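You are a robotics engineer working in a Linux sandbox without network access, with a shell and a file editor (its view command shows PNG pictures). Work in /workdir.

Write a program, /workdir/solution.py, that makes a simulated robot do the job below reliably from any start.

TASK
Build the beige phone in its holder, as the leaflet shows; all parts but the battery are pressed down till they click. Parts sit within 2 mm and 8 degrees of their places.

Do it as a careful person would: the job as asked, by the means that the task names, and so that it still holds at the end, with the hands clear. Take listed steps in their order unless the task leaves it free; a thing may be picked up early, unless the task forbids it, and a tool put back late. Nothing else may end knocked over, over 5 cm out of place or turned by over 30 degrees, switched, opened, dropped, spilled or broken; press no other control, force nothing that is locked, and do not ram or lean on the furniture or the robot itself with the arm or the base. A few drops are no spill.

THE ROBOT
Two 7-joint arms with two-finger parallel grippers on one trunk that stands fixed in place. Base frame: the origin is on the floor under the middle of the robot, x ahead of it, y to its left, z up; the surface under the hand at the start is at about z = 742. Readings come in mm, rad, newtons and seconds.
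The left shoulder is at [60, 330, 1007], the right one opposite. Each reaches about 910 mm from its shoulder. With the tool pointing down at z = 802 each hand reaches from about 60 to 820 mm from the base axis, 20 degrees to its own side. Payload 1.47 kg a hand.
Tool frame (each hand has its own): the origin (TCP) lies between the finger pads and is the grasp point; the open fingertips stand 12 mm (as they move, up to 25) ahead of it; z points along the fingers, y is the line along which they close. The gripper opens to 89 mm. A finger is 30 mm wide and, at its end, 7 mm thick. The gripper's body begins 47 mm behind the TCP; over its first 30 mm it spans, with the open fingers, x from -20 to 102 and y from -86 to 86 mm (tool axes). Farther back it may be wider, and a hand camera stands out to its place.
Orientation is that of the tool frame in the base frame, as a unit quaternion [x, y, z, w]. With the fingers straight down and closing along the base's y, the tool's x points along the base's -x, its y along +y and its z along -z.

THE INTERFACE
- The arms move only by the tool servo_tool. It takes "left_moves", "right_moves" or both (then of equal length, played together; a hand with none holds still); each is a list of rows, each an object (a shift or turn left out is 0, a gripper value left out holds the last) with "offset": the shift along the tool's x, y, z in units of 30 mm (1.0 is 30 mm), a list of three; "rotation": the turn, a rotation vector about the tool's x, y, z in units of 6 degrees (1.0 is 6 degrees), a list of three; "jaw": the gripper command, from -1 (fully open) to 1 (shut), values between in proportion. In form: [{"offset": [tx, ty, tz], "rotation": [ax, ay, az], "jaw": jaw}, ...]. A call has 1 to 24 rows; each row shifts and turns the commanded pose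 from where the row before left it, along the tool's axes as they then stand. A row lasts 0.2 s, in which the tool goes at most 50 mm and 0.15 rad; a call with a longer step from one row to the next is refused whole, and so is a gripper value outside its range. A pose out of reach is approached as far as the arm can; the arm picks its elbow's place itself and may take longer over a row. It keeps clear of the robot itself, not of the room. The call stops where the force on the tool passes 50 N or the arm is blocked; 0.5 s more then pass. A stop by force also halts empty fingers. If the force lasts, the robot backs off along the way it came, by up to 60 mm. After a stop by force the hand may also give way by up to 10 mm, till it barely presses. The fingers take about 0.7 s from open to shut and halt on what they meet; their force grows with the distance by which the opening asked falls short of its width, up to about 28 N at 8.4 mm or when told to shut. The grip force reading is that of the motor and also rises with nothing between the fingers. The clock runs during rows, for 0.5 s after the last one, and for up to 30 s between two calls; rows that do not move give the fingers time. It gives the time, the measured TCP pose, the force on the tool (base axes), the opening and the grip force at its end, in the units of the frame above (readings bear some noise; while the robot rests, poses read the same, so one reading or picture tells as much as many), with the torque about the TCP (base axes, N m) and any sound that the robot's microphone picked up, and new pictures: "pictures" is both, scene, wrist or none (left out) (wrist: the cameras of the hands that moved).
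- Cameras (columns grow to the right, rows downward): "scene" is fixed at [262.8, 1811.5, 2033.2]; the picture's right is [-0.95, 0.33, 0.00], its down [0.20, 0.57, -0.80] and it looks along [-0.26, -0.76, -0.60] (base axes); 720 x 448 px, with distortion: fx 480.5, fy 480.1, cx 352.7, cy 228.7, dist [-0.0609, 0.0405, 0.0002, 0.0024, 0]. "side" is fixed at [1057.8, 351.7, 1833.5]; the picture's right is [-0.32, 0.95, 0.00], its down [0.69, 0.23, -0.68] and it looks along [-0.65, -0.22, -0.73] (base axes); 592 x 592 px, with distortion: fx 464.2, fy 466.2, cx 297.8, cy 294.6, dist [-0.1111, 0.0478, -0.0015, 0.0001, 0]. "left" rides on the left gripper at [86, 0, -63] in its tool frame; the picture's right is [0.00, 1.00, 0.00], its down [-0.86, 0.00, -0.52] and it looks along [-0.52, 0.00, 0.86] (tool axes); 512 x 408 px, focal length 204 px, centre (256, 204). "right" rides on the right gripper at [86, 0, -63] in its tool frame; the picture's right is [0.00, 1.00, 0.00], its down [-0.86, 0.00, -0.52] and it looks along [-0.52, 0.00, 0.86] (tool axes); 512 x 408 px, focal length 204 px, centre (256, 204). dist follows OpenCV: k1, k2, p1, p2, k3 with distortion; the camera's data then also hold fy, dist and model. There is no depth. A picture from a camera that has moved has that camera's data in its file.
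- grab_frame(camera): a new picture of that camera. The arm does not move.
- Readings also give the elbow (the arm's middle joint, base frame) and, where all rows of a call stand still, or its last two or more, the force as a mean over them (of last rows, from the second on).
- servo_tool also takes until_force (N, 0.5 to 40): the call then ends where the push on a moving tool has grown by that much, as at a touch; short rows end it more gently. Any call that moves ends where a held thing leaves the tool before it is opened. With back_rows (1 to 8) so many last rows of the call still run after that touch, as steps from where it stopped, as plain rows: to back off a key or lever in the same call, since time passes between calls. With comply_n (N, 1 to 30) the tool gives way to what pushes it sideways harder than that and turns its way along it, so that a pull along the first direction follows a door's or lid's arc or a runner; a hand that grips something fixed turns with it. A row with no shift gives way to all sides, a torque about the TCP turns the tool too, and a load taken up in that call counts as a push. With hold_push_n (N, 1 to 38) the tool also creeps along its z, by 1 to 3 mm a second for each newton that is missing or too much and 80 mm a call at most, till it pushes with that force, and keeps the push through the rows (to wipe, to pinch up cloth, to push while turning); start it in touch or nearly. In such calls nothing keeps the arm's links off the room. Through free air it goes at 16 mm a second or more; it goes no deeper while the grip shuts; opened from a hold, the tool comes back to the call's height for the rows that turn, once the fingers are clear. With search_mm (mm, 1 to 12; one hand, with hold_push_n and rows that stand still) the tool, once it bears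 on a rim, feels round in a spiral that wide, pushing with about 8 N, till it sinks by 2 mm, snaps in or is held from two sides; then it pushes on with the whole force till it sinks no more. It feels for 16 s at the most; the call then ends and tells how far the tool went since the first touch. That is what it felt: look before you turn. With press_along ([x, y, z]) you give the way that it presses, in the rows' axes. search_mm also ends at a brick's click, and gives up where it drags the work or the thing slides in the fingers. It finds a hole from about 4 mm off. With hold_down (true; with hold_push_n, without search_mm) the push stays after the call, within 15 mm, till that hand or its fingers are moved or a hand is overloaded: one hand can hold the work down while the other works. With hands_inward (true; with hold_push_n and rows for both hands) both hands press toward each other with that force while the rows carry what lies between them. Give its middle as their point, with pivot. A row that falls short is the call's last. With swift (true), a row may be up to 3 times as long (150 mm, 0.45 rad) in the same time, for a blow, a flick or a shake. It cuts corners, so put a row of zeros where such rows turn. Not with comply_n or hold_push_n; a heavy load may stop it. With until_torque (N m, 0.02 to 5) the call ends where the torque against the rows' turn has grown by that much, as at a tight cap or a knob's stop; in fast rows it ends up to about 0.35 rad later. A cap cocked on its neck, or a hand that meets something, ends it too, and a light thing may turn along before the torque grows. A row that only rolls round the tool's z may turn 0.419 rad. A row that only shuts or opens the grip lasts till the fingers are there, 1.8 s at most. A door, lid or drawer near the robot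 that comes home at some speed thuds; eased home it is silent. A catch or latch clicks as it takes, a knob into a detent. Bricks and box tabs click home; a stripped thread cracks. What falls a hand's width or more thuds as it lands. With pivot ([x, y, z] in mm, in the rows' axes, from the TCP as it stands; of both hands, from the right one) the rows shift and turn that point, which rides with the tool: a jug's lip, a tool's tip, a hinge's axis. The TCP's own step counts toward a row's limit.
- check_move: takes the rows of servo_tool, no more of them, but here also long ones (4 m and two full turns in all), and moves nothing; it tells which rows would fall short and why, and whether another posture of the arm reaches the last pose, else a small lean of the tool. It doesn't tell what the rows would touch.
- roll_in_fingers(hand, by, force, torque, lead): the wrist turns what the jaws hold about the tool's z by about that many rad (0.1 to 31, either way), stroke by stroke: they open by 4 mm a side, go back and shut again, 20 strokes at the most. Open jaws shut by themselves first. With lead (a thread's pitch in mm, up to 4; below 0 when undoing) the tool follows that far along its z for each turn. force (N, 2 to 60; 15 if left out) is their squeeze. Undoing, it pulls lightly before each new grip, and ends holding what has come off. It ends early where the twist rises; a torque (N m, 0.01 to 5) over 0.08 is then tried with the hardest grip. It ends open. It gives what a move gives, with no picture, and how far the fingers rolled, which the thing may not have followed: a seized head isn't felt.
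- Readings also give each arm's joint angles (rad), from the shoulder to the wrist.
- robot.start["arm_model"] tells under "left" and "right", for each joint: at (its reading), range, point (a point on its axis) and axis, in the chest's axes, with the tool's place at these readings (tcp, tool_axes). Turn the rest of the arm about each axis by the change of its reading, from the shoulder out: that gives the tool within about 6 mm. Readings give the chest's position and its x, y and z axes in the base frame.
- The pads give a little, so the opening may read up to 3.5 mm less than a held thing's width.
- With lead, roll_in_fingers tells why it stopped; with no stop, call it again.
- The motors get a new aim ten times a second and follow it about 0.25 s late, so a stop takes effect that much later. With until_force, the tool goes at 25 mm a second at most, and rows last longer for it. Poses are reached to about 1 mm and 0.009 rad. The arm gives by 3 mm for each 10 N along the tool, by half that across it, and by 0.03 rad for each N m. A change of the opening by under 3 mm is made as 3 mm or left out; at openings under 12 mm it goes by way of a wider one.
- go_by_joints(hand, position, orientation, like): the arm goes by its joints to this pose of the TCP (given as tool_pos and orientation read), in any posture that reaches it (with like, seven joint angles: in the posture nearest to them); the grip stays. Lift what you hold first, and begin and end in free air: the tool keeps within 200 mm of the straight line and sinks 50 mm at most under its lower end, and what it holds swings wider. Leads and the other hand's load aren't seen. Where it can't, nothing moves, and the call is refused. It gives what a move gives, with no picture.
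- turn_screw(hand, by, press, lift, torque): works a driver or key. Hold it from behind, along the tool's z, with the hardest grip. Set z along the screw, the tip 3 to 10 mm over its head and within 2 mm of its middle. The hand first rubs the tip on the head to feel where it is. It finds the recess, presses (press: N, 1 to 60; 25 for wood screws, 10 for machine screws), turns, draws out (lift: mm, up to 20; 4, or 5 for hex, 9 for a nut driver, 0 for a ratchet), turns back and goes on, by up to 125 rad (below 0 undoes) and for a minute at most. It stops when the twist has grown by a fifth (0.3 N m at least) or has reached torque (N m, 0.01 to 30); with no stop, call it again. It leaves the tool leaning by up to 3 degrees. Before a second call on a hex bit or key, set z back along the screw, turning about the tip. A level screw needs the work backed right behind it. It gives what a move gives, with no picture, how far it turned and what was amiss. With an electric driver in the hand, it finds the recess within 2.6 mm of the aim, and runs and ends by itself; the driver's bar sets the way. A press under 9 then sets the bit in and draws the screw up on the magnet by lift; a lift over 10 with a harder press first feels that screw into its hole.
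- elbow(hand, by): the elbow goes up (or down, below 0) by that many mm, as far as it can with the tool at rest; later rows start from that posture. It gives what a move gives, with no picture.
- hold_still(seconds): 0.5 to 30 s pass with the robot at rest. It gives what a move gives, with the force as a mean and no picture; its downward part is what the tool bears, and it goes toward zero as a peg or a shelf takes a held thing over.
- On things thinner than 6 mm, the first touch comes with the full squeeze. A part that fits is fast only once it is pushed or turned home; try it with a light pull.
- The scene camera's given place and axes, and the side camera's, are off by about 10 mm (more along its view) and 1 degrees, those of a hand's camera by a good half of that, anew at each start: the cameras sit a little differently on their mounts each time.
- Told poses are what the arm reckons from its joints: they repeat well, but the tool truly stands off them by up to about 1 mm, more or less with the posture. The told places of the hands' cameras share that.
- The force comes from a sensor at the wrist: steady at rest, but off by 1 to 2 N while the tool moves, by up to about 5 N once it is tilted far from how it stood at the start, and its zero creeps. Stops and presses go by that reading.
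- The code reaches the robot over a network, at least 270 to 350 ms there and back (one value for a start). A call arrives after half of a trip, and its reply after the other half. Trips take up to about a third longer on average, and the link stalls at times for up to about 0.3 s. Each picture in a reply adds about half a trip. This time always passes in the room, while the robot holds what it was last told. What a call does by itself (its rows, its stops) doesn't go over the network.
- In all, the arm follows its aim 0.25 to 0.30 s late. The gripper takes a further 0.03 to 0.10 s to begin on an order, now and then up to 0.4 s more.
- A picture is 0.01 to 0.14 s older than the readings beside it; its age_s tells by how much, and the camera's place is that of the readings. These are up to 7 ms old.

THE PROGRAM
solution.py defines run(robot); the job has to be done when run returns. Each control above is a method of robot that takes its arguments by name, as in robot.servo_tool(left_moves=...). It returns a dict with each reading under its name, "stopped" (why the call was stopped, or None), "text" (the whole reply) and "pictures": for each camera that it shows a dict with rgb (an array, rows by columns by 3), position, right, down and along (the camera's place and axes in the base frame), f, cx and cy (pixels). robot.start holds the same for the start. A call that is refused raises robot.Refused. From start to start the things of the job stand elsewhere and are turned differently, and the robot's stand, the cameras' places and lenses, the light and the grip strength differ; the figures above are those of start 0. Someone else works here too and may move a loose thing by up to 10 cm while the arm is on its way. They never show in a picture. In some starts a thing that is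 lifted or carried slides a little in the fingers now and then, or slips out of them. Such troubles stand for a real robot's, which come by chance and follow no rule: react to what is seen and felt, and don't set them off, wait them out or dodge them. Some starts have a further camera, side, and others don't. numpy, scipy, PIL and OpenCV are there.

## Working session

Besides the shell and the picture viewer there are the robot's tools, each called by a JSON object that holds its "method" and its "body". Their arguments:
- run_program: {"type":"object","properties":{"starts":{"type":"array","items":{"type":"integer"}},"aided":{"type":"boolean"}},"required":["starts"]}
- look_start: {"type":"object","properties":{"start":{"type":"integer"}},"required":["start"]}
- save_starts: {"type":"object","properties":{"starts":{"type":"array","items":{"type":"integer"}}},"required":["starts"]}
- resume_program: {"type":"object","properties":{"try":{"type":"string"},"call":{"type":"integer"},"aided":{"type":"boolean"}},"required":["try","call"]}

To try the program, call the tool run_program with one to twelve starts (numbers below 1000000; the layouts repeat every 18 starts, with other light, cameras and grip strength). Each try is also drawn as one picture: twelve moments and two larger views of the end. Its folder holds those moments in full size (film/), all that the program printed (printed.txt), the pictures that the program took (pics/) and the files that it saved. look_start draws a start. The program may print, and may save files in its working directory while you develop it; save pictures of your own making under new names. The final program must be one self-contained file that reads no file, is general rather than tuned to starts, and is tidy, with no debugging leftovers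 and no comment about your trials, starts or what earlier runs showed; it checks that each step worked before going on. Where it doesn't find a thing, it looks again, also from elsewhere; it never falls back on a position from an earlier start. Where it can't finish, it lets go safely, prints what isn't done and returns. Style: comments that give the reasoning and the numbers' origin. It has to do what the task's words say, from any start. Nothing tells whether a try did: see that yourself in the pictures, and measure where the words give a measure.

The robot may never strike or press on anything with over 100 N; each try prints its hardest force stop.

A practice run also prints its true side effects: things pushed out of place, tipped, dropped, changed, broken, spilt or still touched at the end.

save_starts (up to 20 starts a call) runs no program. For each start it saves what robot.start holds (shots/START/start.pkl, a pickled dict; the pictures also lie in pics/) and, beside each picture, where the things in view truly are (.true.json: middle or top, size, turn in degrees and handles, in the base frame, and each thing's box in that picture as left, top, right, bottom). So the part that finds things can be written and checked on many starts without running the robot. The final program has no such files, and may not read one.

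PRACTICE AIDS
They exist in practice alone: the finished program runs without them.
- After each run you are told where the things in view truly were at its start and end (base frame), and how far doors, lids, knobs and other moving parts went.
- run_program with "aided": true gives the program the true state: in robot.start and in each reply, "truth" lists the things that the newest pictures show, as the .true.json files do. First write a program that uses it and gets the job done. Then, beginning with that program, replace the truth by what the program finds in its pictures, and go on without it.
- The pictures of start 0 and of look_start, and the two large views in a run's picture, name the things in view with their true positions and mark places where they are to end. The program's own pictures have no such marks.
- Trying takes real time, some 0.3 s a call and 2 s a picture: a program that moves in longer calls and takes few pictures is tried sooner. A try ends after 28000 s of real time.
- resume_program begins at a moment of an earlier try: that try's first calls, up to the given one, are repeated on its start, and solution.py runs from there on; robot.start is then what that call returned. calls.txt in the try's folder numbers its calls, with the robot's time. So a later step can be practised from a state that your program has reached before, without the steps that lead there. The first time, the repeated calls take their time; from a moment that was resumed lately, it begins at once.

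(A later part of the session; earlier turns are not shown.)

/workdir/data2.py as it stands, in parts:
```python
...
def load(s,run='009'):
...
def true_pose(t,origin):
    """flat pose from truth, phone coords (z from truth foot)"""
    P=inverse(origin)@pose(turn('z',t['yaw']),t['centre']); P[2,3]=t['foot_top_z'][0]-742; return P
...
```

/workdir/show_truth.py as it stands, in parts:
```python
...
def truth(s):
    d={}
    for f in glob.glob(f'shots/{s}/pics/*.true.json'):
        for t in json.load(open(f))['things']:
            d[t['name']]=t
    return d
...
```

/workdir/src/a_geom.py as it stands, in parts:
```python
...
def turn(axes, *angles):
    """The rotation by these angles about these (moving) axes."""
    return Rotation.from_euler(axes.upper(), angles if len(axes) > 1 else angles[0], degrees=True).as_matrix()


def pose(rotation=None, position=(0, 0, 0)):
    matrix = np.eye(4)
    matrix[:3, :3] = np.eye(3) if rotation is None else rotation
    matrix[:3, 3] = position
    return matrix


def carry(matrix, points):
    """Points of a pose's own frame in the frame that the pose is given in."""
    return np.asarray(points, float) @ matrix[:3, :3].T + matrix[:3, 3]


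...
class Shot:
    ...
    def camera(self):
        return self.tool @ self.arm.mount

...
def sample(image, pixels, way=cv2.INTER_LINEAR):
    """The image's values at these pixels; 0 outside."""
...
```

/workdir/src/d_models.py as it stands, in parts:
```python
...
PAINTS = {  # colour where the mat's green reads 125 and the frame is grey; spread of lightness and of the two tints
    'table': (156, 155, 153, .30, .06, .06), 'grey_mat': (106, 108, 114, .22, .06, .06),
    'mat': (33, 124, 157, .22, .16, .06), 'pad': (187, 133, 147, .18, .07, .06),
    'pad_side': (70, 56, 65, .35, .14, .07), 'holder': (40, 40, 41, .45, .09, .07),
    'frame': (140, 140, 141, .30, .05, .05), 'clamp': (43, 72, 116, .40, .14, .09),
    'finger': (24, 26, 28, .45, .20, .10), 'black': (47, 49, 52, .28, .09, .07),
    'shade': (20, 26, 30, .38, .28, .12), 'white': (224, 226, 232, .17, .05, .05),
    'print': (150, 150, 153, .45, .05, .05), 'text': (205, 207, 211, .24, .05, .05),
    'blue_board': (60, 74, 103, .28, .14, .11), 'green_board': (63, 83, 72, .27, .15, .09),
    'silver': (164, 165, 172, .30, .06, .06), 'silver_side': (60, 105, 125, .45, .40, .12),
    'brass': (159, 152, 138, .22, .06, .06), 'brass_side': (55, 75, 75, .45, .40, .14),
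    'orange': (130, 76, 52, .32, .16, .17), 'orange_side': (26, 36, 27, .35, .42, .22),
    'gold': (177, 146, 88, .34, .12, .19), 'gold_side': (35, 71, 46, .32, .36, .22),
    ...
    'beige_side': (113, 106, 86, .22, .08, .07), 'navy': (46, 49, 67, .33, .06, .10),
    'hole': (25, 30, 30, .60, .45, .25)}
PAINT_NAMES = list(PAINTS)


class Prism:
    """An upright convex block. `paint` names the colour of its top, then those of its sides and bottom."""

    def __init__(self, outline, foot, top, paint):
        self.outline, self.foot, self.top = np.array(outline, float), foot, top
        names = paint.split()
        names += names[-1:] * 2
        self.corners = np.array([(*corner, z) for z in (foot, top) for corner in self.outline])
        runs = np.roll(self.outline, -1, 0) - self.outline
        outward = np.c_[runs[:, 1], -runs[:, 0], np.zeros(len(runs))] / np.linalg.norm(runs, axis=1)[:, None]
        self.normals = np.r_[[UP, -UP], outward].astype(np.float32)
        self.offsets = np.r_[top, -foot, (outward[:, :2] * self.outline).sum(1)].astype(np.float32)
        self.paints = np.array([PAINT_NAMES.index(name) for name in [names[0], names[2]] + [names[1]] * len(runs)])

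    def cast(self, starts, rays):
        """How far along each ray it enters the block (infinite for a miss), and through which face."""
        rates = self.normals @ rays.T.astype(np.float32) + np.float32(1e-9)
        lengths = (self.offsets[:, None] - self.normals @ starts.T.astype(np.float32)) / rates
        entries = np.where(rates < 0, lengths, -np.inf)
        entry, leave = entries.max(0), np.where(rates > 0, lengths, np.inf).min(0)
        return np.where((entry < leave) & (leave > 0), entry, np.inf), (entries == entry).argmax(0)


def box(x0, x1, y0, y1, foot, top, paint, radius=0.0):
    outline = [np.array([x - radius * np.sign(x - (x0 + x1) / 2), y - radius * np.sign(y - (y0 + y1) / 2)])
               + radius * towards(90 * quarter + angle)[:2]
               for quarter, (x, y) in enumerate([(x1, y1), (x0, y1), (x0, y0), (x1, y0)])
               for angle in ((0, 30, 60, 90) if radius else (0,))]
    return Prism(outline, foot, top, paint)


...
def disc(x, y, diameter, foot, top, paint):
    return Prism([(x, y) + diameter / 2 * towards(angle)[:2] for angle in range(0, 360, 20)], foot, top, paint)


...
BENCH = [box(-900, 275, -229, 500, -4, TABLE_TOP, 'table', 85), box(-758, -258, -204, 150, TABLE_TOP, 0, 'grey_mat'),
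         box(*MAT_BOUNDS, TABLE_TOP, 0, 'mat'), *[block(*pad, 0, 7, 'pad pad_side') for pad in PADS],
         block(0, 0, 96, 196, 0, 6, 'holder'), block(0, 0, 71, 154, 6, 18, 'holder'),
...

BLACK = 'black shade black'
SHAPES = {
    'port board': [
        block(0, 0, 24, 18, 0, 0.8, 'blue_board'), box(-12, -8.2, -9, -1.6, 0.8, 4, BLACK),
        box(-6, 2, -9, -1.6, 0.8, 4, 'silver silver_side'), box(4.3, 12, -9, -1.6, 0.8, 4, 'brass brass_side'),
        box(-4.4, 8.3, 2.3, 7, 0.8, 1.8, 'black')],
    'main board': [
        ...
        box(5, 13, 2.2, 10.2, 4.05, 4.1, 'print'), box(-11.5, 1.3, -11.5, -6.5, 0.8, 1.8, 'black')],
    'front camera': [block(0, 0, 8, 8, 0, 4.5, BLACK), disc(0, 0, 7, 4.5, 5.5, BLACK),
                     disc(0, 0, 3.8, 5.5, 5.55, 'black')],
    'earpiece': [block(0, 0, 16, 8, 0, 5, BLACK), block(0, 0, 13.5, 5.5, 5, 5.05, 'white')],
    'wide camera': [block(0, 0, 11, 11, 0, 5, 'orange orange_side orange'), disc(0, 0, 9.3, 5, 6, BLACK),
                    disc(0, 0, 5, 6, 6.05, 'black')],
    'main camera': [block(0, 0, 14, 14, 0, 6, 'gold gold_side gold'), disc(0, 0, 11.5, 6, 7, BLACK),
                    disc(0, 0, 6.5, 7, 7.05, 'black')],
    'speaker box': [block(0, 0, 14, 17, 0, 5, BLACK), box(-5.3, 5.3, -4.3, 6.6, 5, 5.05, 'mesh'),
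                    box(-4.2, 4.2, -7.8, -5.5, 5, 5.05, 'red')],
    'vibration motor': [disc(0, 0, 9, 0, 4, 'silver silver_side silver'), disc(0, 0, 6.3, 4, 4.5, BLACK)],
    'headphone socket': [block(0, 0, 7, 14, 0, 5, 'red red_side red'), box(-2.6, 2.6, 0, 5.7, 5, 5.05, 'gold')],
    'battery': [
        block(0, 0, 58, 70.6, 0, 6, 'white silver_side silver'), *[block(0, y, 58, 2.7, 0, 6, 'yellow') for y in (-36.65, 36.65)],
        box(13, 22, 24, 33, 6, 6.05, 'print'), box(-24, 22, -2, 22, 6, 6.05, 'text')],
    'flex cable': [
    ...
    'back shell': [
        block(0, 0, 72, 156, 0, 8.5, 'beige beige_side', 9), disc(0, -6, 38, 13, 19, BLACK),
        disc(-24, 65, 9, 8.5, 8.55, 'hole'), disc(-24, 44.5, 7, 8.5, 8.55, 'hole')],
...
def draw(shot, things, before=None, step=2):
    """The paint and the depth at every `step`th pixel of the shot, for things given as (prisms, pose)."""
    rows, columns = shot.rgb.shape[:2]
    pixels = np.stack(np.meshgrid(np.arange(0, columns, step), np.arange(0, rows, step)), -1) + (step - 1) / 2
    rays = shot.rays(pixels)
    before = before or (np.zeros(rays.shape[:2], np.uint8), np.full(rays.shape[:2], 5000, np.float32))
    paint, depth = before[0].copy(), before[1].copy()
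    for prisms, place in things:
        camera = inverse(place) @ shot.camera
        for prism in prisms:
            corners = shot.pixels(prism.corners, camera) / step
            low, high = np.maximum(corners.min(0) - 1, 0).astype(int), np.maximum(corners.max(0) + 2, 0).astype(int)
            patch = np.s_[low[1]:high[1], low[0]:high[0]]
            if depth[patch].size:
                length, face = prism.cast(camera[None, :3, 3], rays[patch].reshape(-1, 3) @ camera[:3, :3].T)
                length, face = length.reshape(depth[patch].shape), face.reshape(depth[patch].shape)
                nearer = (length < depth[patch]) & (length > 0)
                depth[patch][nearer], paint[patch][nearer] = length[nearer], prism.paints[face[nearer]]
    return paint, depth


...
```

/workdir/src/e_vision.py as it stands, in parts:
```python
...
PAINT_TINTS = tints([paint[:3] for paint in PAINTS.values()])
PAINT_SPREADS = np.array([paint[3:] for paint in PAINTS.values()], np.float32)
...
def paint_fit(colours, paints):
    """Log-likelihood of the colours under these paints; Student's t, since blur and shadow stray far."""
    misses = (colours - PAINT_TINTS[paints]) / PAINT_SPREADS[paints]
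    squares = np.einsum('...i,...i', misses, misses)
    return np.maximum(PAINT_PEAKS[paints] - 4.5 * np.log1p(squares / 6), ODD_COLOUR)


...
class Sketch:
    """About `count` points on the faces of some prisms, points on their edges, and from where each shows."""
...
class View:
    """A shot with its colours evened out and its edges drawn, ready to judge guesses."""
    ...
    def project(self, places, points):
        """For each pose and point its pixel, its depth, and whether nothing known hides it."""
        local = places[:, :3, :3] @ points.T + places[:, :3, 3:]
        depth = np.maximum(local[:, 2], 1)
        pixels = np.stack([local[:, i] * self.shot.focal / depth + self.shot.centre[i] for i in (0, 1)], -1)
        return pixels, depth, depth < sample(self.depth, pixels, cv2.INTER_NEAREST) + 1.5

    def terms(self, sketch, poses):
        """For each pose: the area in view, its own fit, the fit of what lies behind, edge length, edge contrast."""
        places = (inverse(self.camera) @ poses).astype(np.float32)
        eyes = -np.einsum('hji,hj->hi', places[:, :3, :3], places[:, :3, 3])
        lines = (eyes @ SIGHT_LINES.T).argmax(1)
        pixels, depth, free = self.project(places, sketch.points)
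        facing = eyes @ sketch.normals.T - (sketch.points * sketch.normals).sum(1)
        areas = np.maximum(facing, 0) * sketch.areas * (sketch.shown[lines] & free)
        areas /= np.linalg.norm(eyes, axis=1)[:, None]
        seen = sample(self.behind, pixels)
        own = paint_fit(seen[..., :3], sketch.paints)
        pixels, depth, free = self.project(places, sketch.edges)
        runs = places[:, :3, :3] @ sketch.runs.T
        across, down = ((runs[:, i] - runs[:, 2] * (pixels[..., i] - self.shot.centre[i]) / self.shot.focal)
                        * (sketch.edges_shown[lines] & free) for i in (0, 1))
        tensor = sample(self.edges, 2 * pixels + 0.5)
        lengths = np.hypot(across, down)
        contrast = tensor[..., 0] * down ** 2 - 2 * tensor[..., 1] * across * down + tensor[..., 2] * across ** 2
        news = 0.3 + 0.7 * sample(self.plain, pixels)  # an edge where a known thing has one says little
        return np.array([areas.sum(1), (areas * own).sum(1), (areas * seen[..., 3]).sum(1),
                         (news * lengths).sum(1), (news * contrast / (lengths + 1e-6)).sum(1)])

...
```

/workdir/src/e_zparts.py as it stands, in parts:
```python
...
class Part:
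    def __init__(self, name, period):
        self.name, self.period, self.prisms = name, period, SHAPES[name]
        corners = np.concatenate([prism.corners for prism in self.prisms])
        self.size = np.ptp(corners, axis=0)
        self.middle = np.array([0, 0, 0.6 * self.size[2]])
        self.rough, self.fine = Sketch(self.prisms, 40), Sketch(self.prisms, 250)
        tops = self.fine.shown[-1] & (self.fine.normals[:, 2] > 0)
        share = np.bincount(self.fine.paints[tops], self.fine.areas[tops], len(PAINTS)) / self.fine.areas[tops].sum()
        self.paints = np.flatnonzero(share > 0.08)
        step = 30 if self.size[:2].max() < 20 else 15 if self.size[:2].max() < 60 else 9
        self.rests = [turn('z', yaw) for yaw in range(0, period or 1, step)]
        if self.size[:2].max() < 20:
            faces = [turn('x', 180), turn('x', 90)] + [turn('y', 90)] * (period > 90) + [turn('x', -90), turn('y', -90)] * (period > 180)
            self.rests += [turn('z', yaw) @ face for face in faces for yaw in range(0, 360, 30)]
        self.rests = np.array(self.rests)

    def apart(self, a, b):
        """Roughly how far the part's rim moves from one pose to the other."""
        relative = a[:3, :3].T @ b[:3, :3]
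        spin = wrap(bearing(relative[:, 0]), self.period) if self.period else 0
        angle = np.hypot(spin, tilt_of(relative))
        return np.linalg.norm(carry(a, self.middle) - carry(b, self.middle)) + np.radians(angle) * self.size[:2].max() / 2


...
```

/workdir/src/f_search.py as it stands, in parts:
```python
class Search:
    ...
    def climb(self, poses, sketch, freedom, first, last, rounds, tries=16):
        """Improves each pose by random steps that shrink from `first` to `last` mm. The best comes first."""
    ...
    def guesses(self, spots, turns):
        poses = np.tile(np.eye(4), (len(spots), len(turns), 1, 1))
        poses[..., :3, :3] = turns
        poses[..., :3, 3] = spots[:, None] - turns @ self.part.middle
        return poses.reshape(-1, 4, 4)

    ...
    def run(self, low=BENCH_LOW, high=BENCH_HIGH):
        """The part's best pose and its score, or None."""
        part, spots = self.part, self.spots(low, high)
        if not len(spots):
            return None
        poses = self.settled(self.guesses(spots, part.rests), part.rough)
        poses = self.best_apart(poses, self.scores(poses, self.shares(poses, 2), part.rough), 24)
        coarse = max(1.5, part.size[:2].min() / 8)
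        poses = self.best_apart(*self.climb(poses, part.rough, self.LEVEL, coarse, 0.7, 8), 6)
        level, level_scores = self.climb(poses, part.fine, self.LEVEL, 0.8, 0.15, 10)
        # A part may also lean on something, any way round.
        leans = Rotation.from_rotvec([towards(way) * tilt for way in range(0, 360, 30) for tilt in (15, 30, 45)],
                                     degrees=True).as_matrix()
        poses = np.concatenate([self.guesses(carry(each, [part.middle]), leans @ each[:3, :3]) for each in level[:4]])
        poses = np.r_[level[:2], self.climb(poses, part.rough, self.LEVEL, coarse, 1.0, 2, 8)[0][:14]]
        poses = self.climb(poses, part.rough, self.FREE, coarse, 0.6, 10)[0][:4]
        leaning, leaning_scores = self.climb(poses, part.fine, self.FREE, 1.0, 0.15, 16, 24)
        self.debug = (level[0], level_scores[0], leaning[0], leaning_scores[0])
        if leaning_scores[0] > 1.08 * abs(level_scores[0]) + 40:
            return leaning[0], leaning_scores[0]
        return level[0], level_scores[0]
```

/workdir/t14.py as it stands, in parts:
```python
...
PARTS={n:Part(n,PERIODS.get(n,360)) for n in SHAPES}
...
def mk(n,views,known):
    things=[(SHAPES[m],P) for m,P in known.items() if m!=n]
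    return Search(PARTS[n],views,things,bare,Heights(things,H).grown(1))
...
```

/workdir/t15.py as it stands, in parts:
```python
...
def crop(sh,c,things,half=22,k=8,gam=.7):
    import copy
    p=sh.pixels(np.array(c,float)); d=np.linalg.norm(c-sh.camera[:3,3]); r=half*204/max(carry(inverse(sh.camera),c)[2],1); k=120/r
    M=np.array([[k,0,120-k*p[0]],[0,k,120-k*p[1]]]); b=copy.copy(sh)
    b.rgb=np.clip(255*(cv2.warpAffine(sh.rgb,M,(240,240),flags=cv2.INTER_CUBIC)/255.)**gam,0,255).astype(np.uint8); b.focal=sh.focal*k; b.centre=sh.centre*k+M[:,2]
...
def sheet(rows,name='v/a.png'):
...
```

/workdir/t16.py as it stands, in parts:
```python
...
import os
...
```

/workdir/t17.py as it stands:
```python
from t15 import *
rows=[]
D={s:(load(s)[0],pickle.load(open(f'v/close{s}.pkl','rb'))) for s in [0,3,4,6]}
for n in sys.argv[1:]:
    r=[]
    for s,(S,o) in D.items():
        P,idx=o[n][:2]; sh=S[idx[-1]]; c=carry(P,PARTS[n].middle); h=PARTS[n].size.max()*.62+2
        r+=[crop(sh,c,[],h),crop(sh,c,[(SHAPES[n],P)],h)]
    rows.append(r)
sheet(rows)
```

View /workdir/v/a.png

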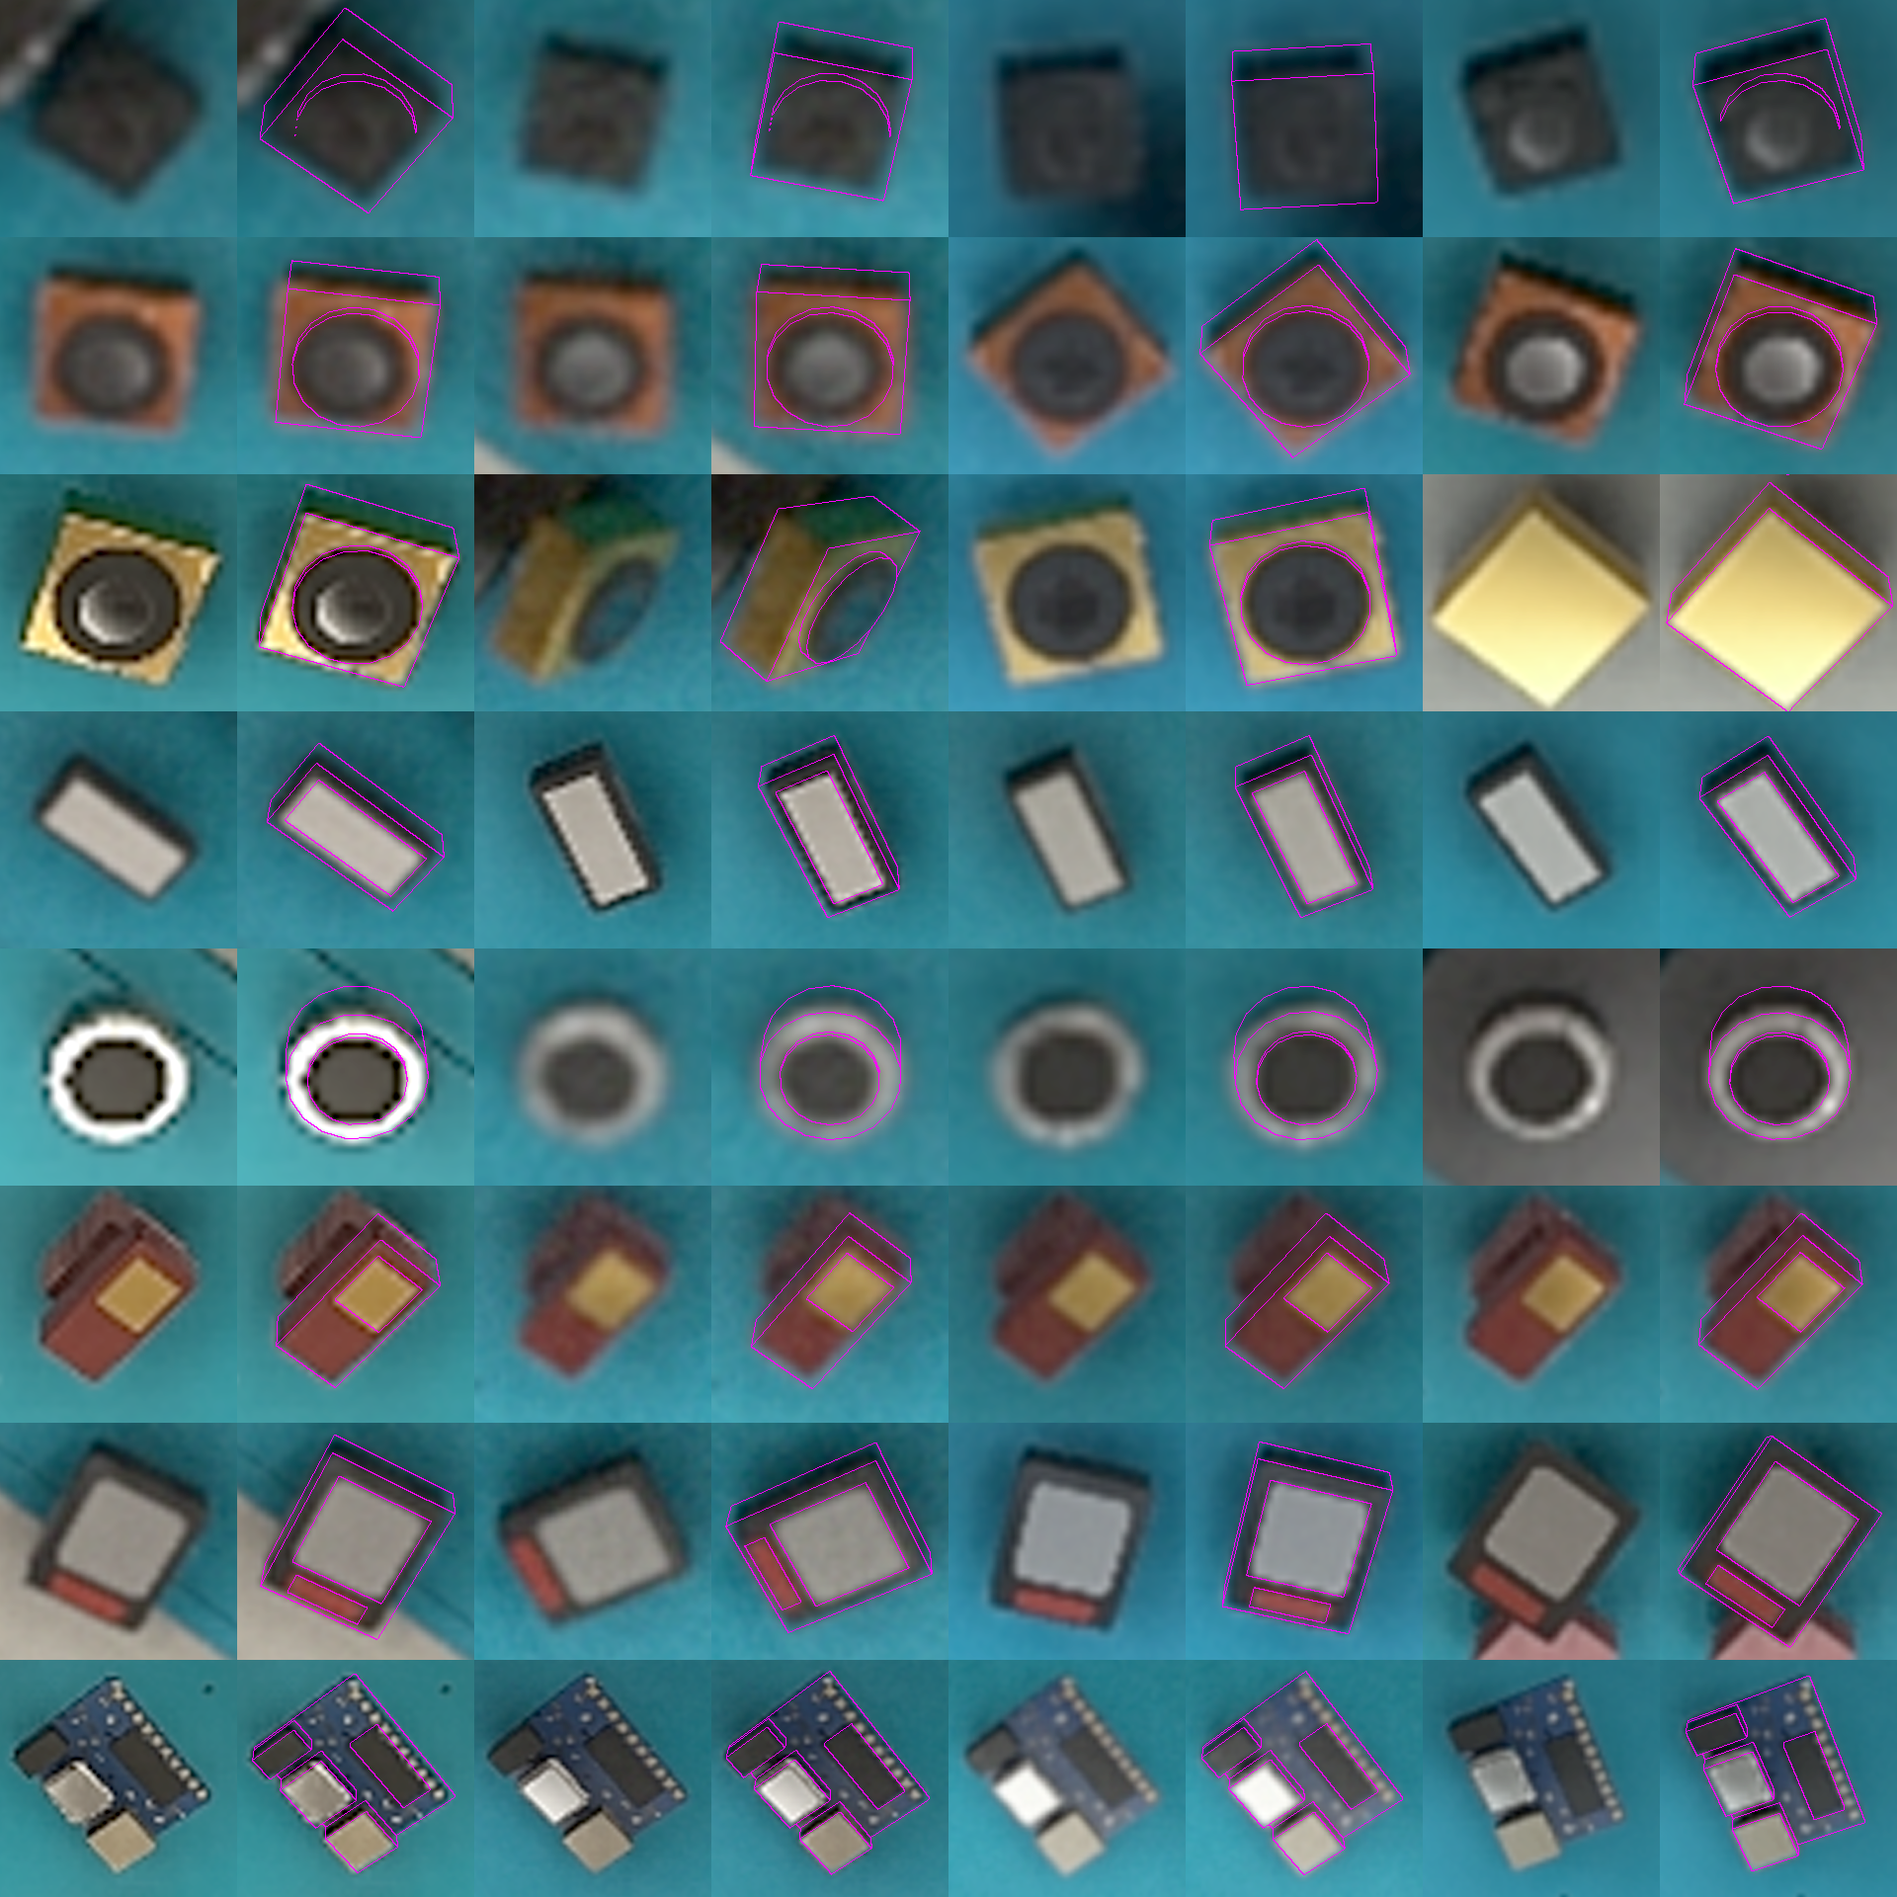

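```bash
cd /workdir; python3 - <<'E'
s=open('/workdir/src/d_models.py').read()
s=s.replace("    'hole': (25,","    'glass': (58, 58, 60, .42, .07, .06), 'hole': (25,")
s=s.replace("disc(0, 0, 3.8, 5.5, 5.55, 'black')","disc(0, 0, 3.8, 5.5, 5.55, 'glass')").replace("disc(0, 0, 5, 6, 6.05, 'black')","disc(0, 0, 5, 6, 6.05, 'glass')").replace("disc(0, 0, 6.5, 7, 7.05, 'black')","disc(0, 0, 6.5, 7, 7.05, 'glass')")
s=s.replace("disc(0, 0, 7, 4.5, 5.5, BLACK)","disc(0, 0, 6.6, 4.5, 5.5, BLACK)").replace("disc(0, 0, 9.3, 5, 6, BLACK)","disc(0, 0, 9, 5, 6, BLACK)")
open('/workdir/src/d_models.py','w').write(s)
E
cat > t18.py <<'E'
from t15 import *
rows=[]; n='front camera'; part=PARTS[n]
for s,run in [(13,'016'),(16,'016'),(5,'009'),(4,'009'),(14,'009'),(15,'009')]:
    S,A=load(s,run); sh=[x for x in S if x.tag==n]; t=sh[-1].truth[n]; P=true_pose(t,sh[0].arm.origin); r=[]
    V=[View(x) for x in sh]; se=mk(n,V,{}); res=[]
    for R in (np.eye(3),turn('x',180)):
        g=se.guesses(carry(P,[part.middle]),np.array([P[:3,:3]@turn('z',a)@R for a in (-10,0,10)]))
        ps,sc=se.climb(g,part.fine,se.LEVEL,1,.08,25,24); res.append(ps[0]); print(s,t['tilt'],sc.round(),[v.terms(part.fine,ps[:1]).T.round() for v in V])
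    for x in sh:
        c=carry(P,part.middle); r+=[crop(x,c,[],8,gam=.55)]+[crop(x,c,[(SHAPES[n],Q)],8,gam=.55) for Q in res]; print('  dist',np.linalg.norm(x.camera[:3,3]-c).round())
    rows.append(r)
sheet(rows)
E
python3 t18.py
```

```text
13 0 [325. 325. 325.] [array([[  64.,   60., -207.,   74.,   26.]], dtype=float32), array([[  60.,   53., -201.,   73.,   25.]], dtype=float32)]
13 0 [301. 301. 301.] [array([[  68.,   55., -208.,   54.,   17.]], dtype=float32), array([[  64.,   53., -210.,   57.,   18.]], dtype=float32)]
  dist 67.0
  dist 66.0
16 0 [300. 300. 300.] [array([[  65.,   38., -205.,   74.,   26.]], dtype=float32), array([[  65.,   31., -192.,   73.,   27.]], dtype=float32)]
16 0 [313. 313. 313.] [array([[  68.,   40., -221.,   55.,   21.]], dtype=float32), array([[  66.,   34., -205.,   56.,   23.]], dtype=float32)]
  dist 74.0
  dist 71.0
5 180 [394. 394. 393.] [array([[  64.,  109., -238.,   86.,   31.]], dtype=float32), array([[  73.,   69., -244.,   82.,   24.]], dtype=float32)]
5 180 [451. 451. 451.] [array([[  68.,  126., -249.,   52.,   28.]], dtype=float32), array([[  77.,   85., -264.,   52.,   22.]], dtype=float32)]
  dist 106.0
  dist 115.0
4 0 [399. 399. 399.] [array([[  61.,   98., -231.,   86.,   34.]], dtype=float32), array([[  70.,   38., -250.,   83.,   29.]], dtype=float32)]
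4 0 [407. 407. 407.] [array([[  67.,  108., -248.,   52.,   23.]], dtype=float32), array([[  72.,   43., -261.,   52.,   24.]], dtype=float32)]
  dist 117.0
  dist 127.0
14 0 [385. 384. 384.] [array([[  61.,   88., -226.,   85.,   39.]], dtype=float32), array([[  72.,   26., -244.,   82.,   23.]], dtype=float32)]
14 0 [418. 418. 417.] [array([[  67.,   94., -249.,   51.,   30.]], dtype=float32), array([[  76.,   33., -263.,   51.,   22.]], dtype=float32)]
  dist 114.0
  dist 124.0
15 0 [397. 397. 396.] [array([[  61.,  101., -226.,   87.,   41.]], dtype=float32), array([[  71.,   28., -232.,   83.,   26.]], dtype=float32)]
15 0 [421. 421. 421.] [array([[  64.,  107., -238.,   61.,   37.]], dtype=float32), array([[  75.,   37., -247.,   52.,   20.]], dtype=float32)]
  dist 111.0
  dist 118.0
```

View /workdir/v/a.png

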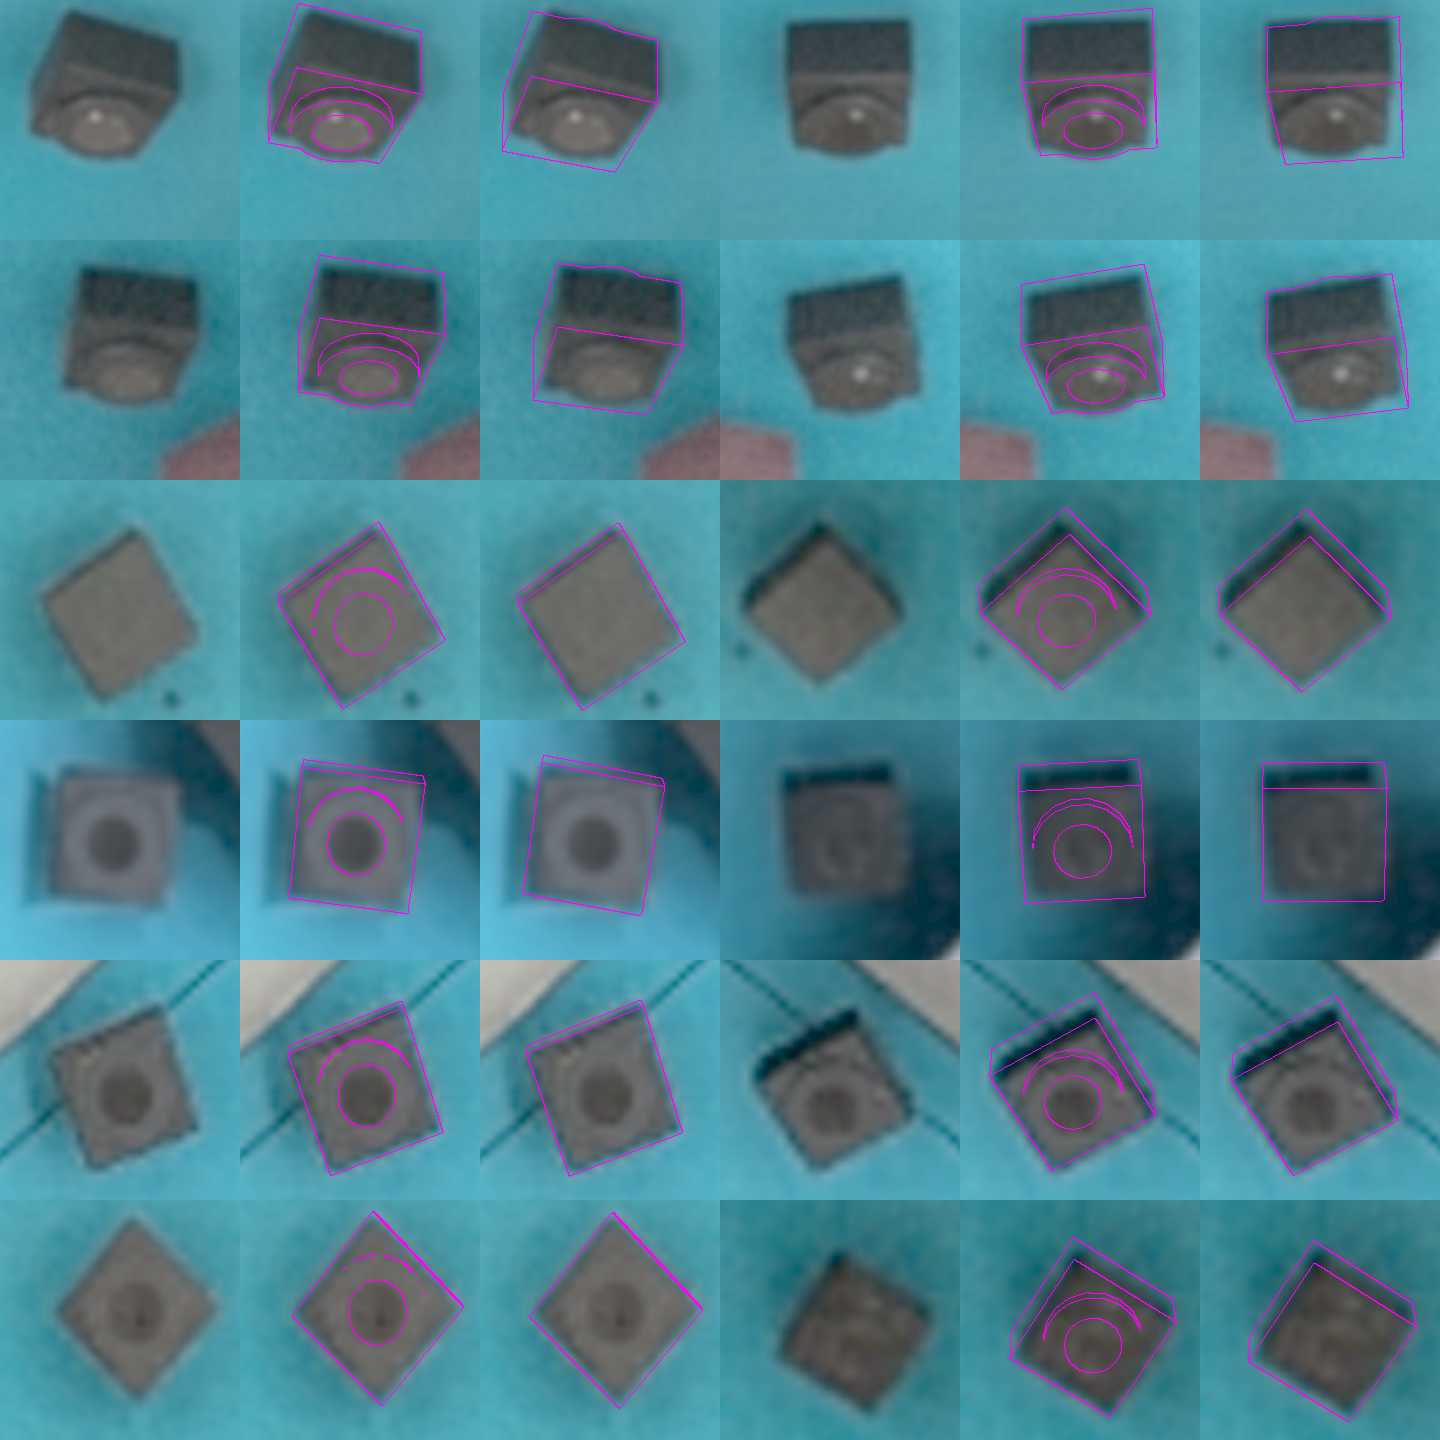

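```bash
cd /workdir; python3 - <<'E'
s=open('/workdir/src/d_models.py').read()
s=s.replace("'shade': (20,","'black_side': (20,").replace("BLACK = 'black shade black'\n","").replace("BLACK","'black'")
for a,b in [("'pad pad_side'","'pad'"),("'silver silver_side silver'","'silver'"),("'silver silver_side'","'silver'"),("'brass brass_side'","'brass'"),("'orange orange_side orange'","'orange'"),("'gold gold_side gold'","'gold'"),("'red red_side red'","'red'"),("'white silver_side silver'","'white silver'"),("'beige beige_side'","'beige'")]: s=s.replace(a,b)
s=s.replace("PAINT_NAMES = list(PAINTS)\n","""PAINT_NAMES = list(PAINTS)
SIDE_PAINTS = np.array([PAINT_NAMES.index(name + '_side' * (name + '_side' in PAINTS)) for name in PAINTS])


def as_lit(paints, facing_up):
    \"\"\"Faces that look sideways lie in shade, and metal ones mirror the mat.\"\"\"
    return np.where(facing_up > 0.5, paints, SIDE_PAINTS[paints])
""")
s=s.replace("""                depth[patch][nearer], paint[patch][nearer] = length[nearer], prism.paints[face[nearer]]""","""                depth[patch][nearer] = length[nearer]
                paint[patch][nearer] = as_lit(prism.paints, prism.normals @ place[2, :3])[face[nearer]]""")
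s=s.replace("""        box(13, 22, 24, 33, 6, 6.05, 'print'), box(-24, 22, -2, 22, 6, 6.05, 'text')],""","""        box(13, 22, 24, 33, 6, 6.05, 'print'), box(-3, 7.5, 38, 41, 3, 3.2, 'silver')],""").replace(" 'text': (205, 207, 211, .24, .05, .05),","")
s=s.replace('''`paint` names the colour of its top, then those of its sides and bottom."""''','''`paint` names the colour of its top, and that of the rest if it differs."""''')
s=s.replace("""        names += names[-1:] * 2
""","").replace("[names[0], names[2]] + [names[1]] * len(runs)","names[:1] + names[-1:] * (1 + len(runs))")
open('/workdir/src/d_models.py','w').write(s)
s=open('/workdir/src/e_vision.py').read()
s=s.replace('''        pixels, depth, free = self.project(places, sketch.points)
        facing = eyes @ sketch.normals.T - (sketch.points * sketch.normals).sum(1)
        areas = np.maximum(facing, 0) * sketch.areas * (sketch.shown[lines] & free)
        areas /= np.linalg.norm(eyes, axis=1)[:, None]
        seen = sample(self.behind, pixels)
        own = paint_fit(seen[..., :3], sketch.paints)
''','''        shown = sketch.shown[lines]
        used = shown.any(0)
        points, normals = sketch.points[used], sketch.normals[used]
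        pixels, depth, free = self.project(places, points)
        facing = (eyes @ normals.T - (points * normals).sum(1)) / np.linalg.norm(eyes, axis=1)[:, None]
        areas = np.maximum(facing, 0) * sketch.areas[used] * (shown[:, used] & free)
        seen = sample(self.behind, pixels)
        own = paint_fit(seen[..., :3], as_lit(sketch.paints[used], poses[:, 2, :3] @ normals.T))
''')
s=s.replace("misses = (colours - PAINT_TINTS[paints]) / PAINT_SPREADS[paints]","misses = (colours - PAINT_TINTS.take(paints, 0)) / PAINT_SPREADS.take(paints, 0)")
open('/workdir/src/e_vision.py','w').write(s)
s=open('/workdir/src/f_search.py').read()
i=s.index("        self.debug =")
s=s[:i]+'''        # The free climb often ends level too, and nearer to the truth.
        poses = np.r_[level[:2], [part.laid_flat(leaning[0])]]
        level, level_scores = self.climb(poses, part.finest, self.LEVEL, 0.5, 0.1, 10)
        leaning, leaning_scores = self.climb(leaning[:1], part.finest, self.FREE, 0.5, 0.1, 14, 24)
        self.debug = (level[0], level_scores[0], leaning[0], leaning_scores[0])
        if leaning_scores[0] > level_scores[0] + 2 * part.size[:2].sum():  # the extra freedom gains less by chance
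            return leaning[0], leaning_scores[0]
        return level[0], level_scores[0]
'''
open('/workdir/src/f_search.py','w').write(s)
s=open('/workdir/src/e_zparts.py').read()
s=s.replace("self.rough, self.fine = Sketch(self.prisms, 40), Sketch(self.prisms, 250)","self.rough, self.fine, self.finest = (Sketch(self.prisms, count) for count in (50, 200, 700))")
s=s.replace('''    def apart(''','''    def laid_flat(self, place):
        """The pose turned about the part's middle onto the face that it most nearly lies on."""
        up = np.eye(3)[np.abs(place[2, :3]).argmax()] * np.sign(place[2, :3])
        rotation = place[:3, :3] @ Rotation.align_vectors([place[2, :3]], [up])[0].as_matrix()
        return pose(rotation, carry(place, self.middle) - rotation @ self.middle)

    def apart(''')
open('/workdir/src/e_zparts.py','w').write(s)
E
export OMP_NUM_THREADS=1 OPENBLAS_NUM_THREADS=1; time python3 t16.py 0 1 2 3 4 5 & python3 t16.py 6 7 9 12 14 15 > v/o2.txt; wait; cat v/o2.txt; python3 t17.py "main board" battery "flex cable" "lower cover" "upper cover" "back shell" "camera window"
```

```text
!!3 front camera      at [-162.  -48.    5.] err 0.8 dz -0.6 yaw 0 tilt 180/0 level 348 lean 357 (175)
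!!4 lower cover       at [193. -58.   2.] err 0.5 dz -0.5 yaw 1 tilt 16/4 level 9125 lean 9441 (16)
!!4 front camera      at [ -48. -147.    5.] err 0.5 dz -0.6 yaw -1 tilt 180/0 level 414 lean 425 (172)
!!7 front camera      at [40. 40. 10.] err 4.0 dz -1.3 yaw -13 tilt 90/0 level 52 lean 58 (91)
!!14 front camera      at [ 74. 144.   6.] err 0.5 dz 0.0 yaw -0 tilt 180/0 level 419 lean 440 (171)
!!15 front camera      at [125.  49.   5.] err 1.2 dz -0.6 yaw -0 tilt 180/0 level 416 lean 416 (177)
real	0m55.100s
user	0m53.218s
sys	0m1.134s
```

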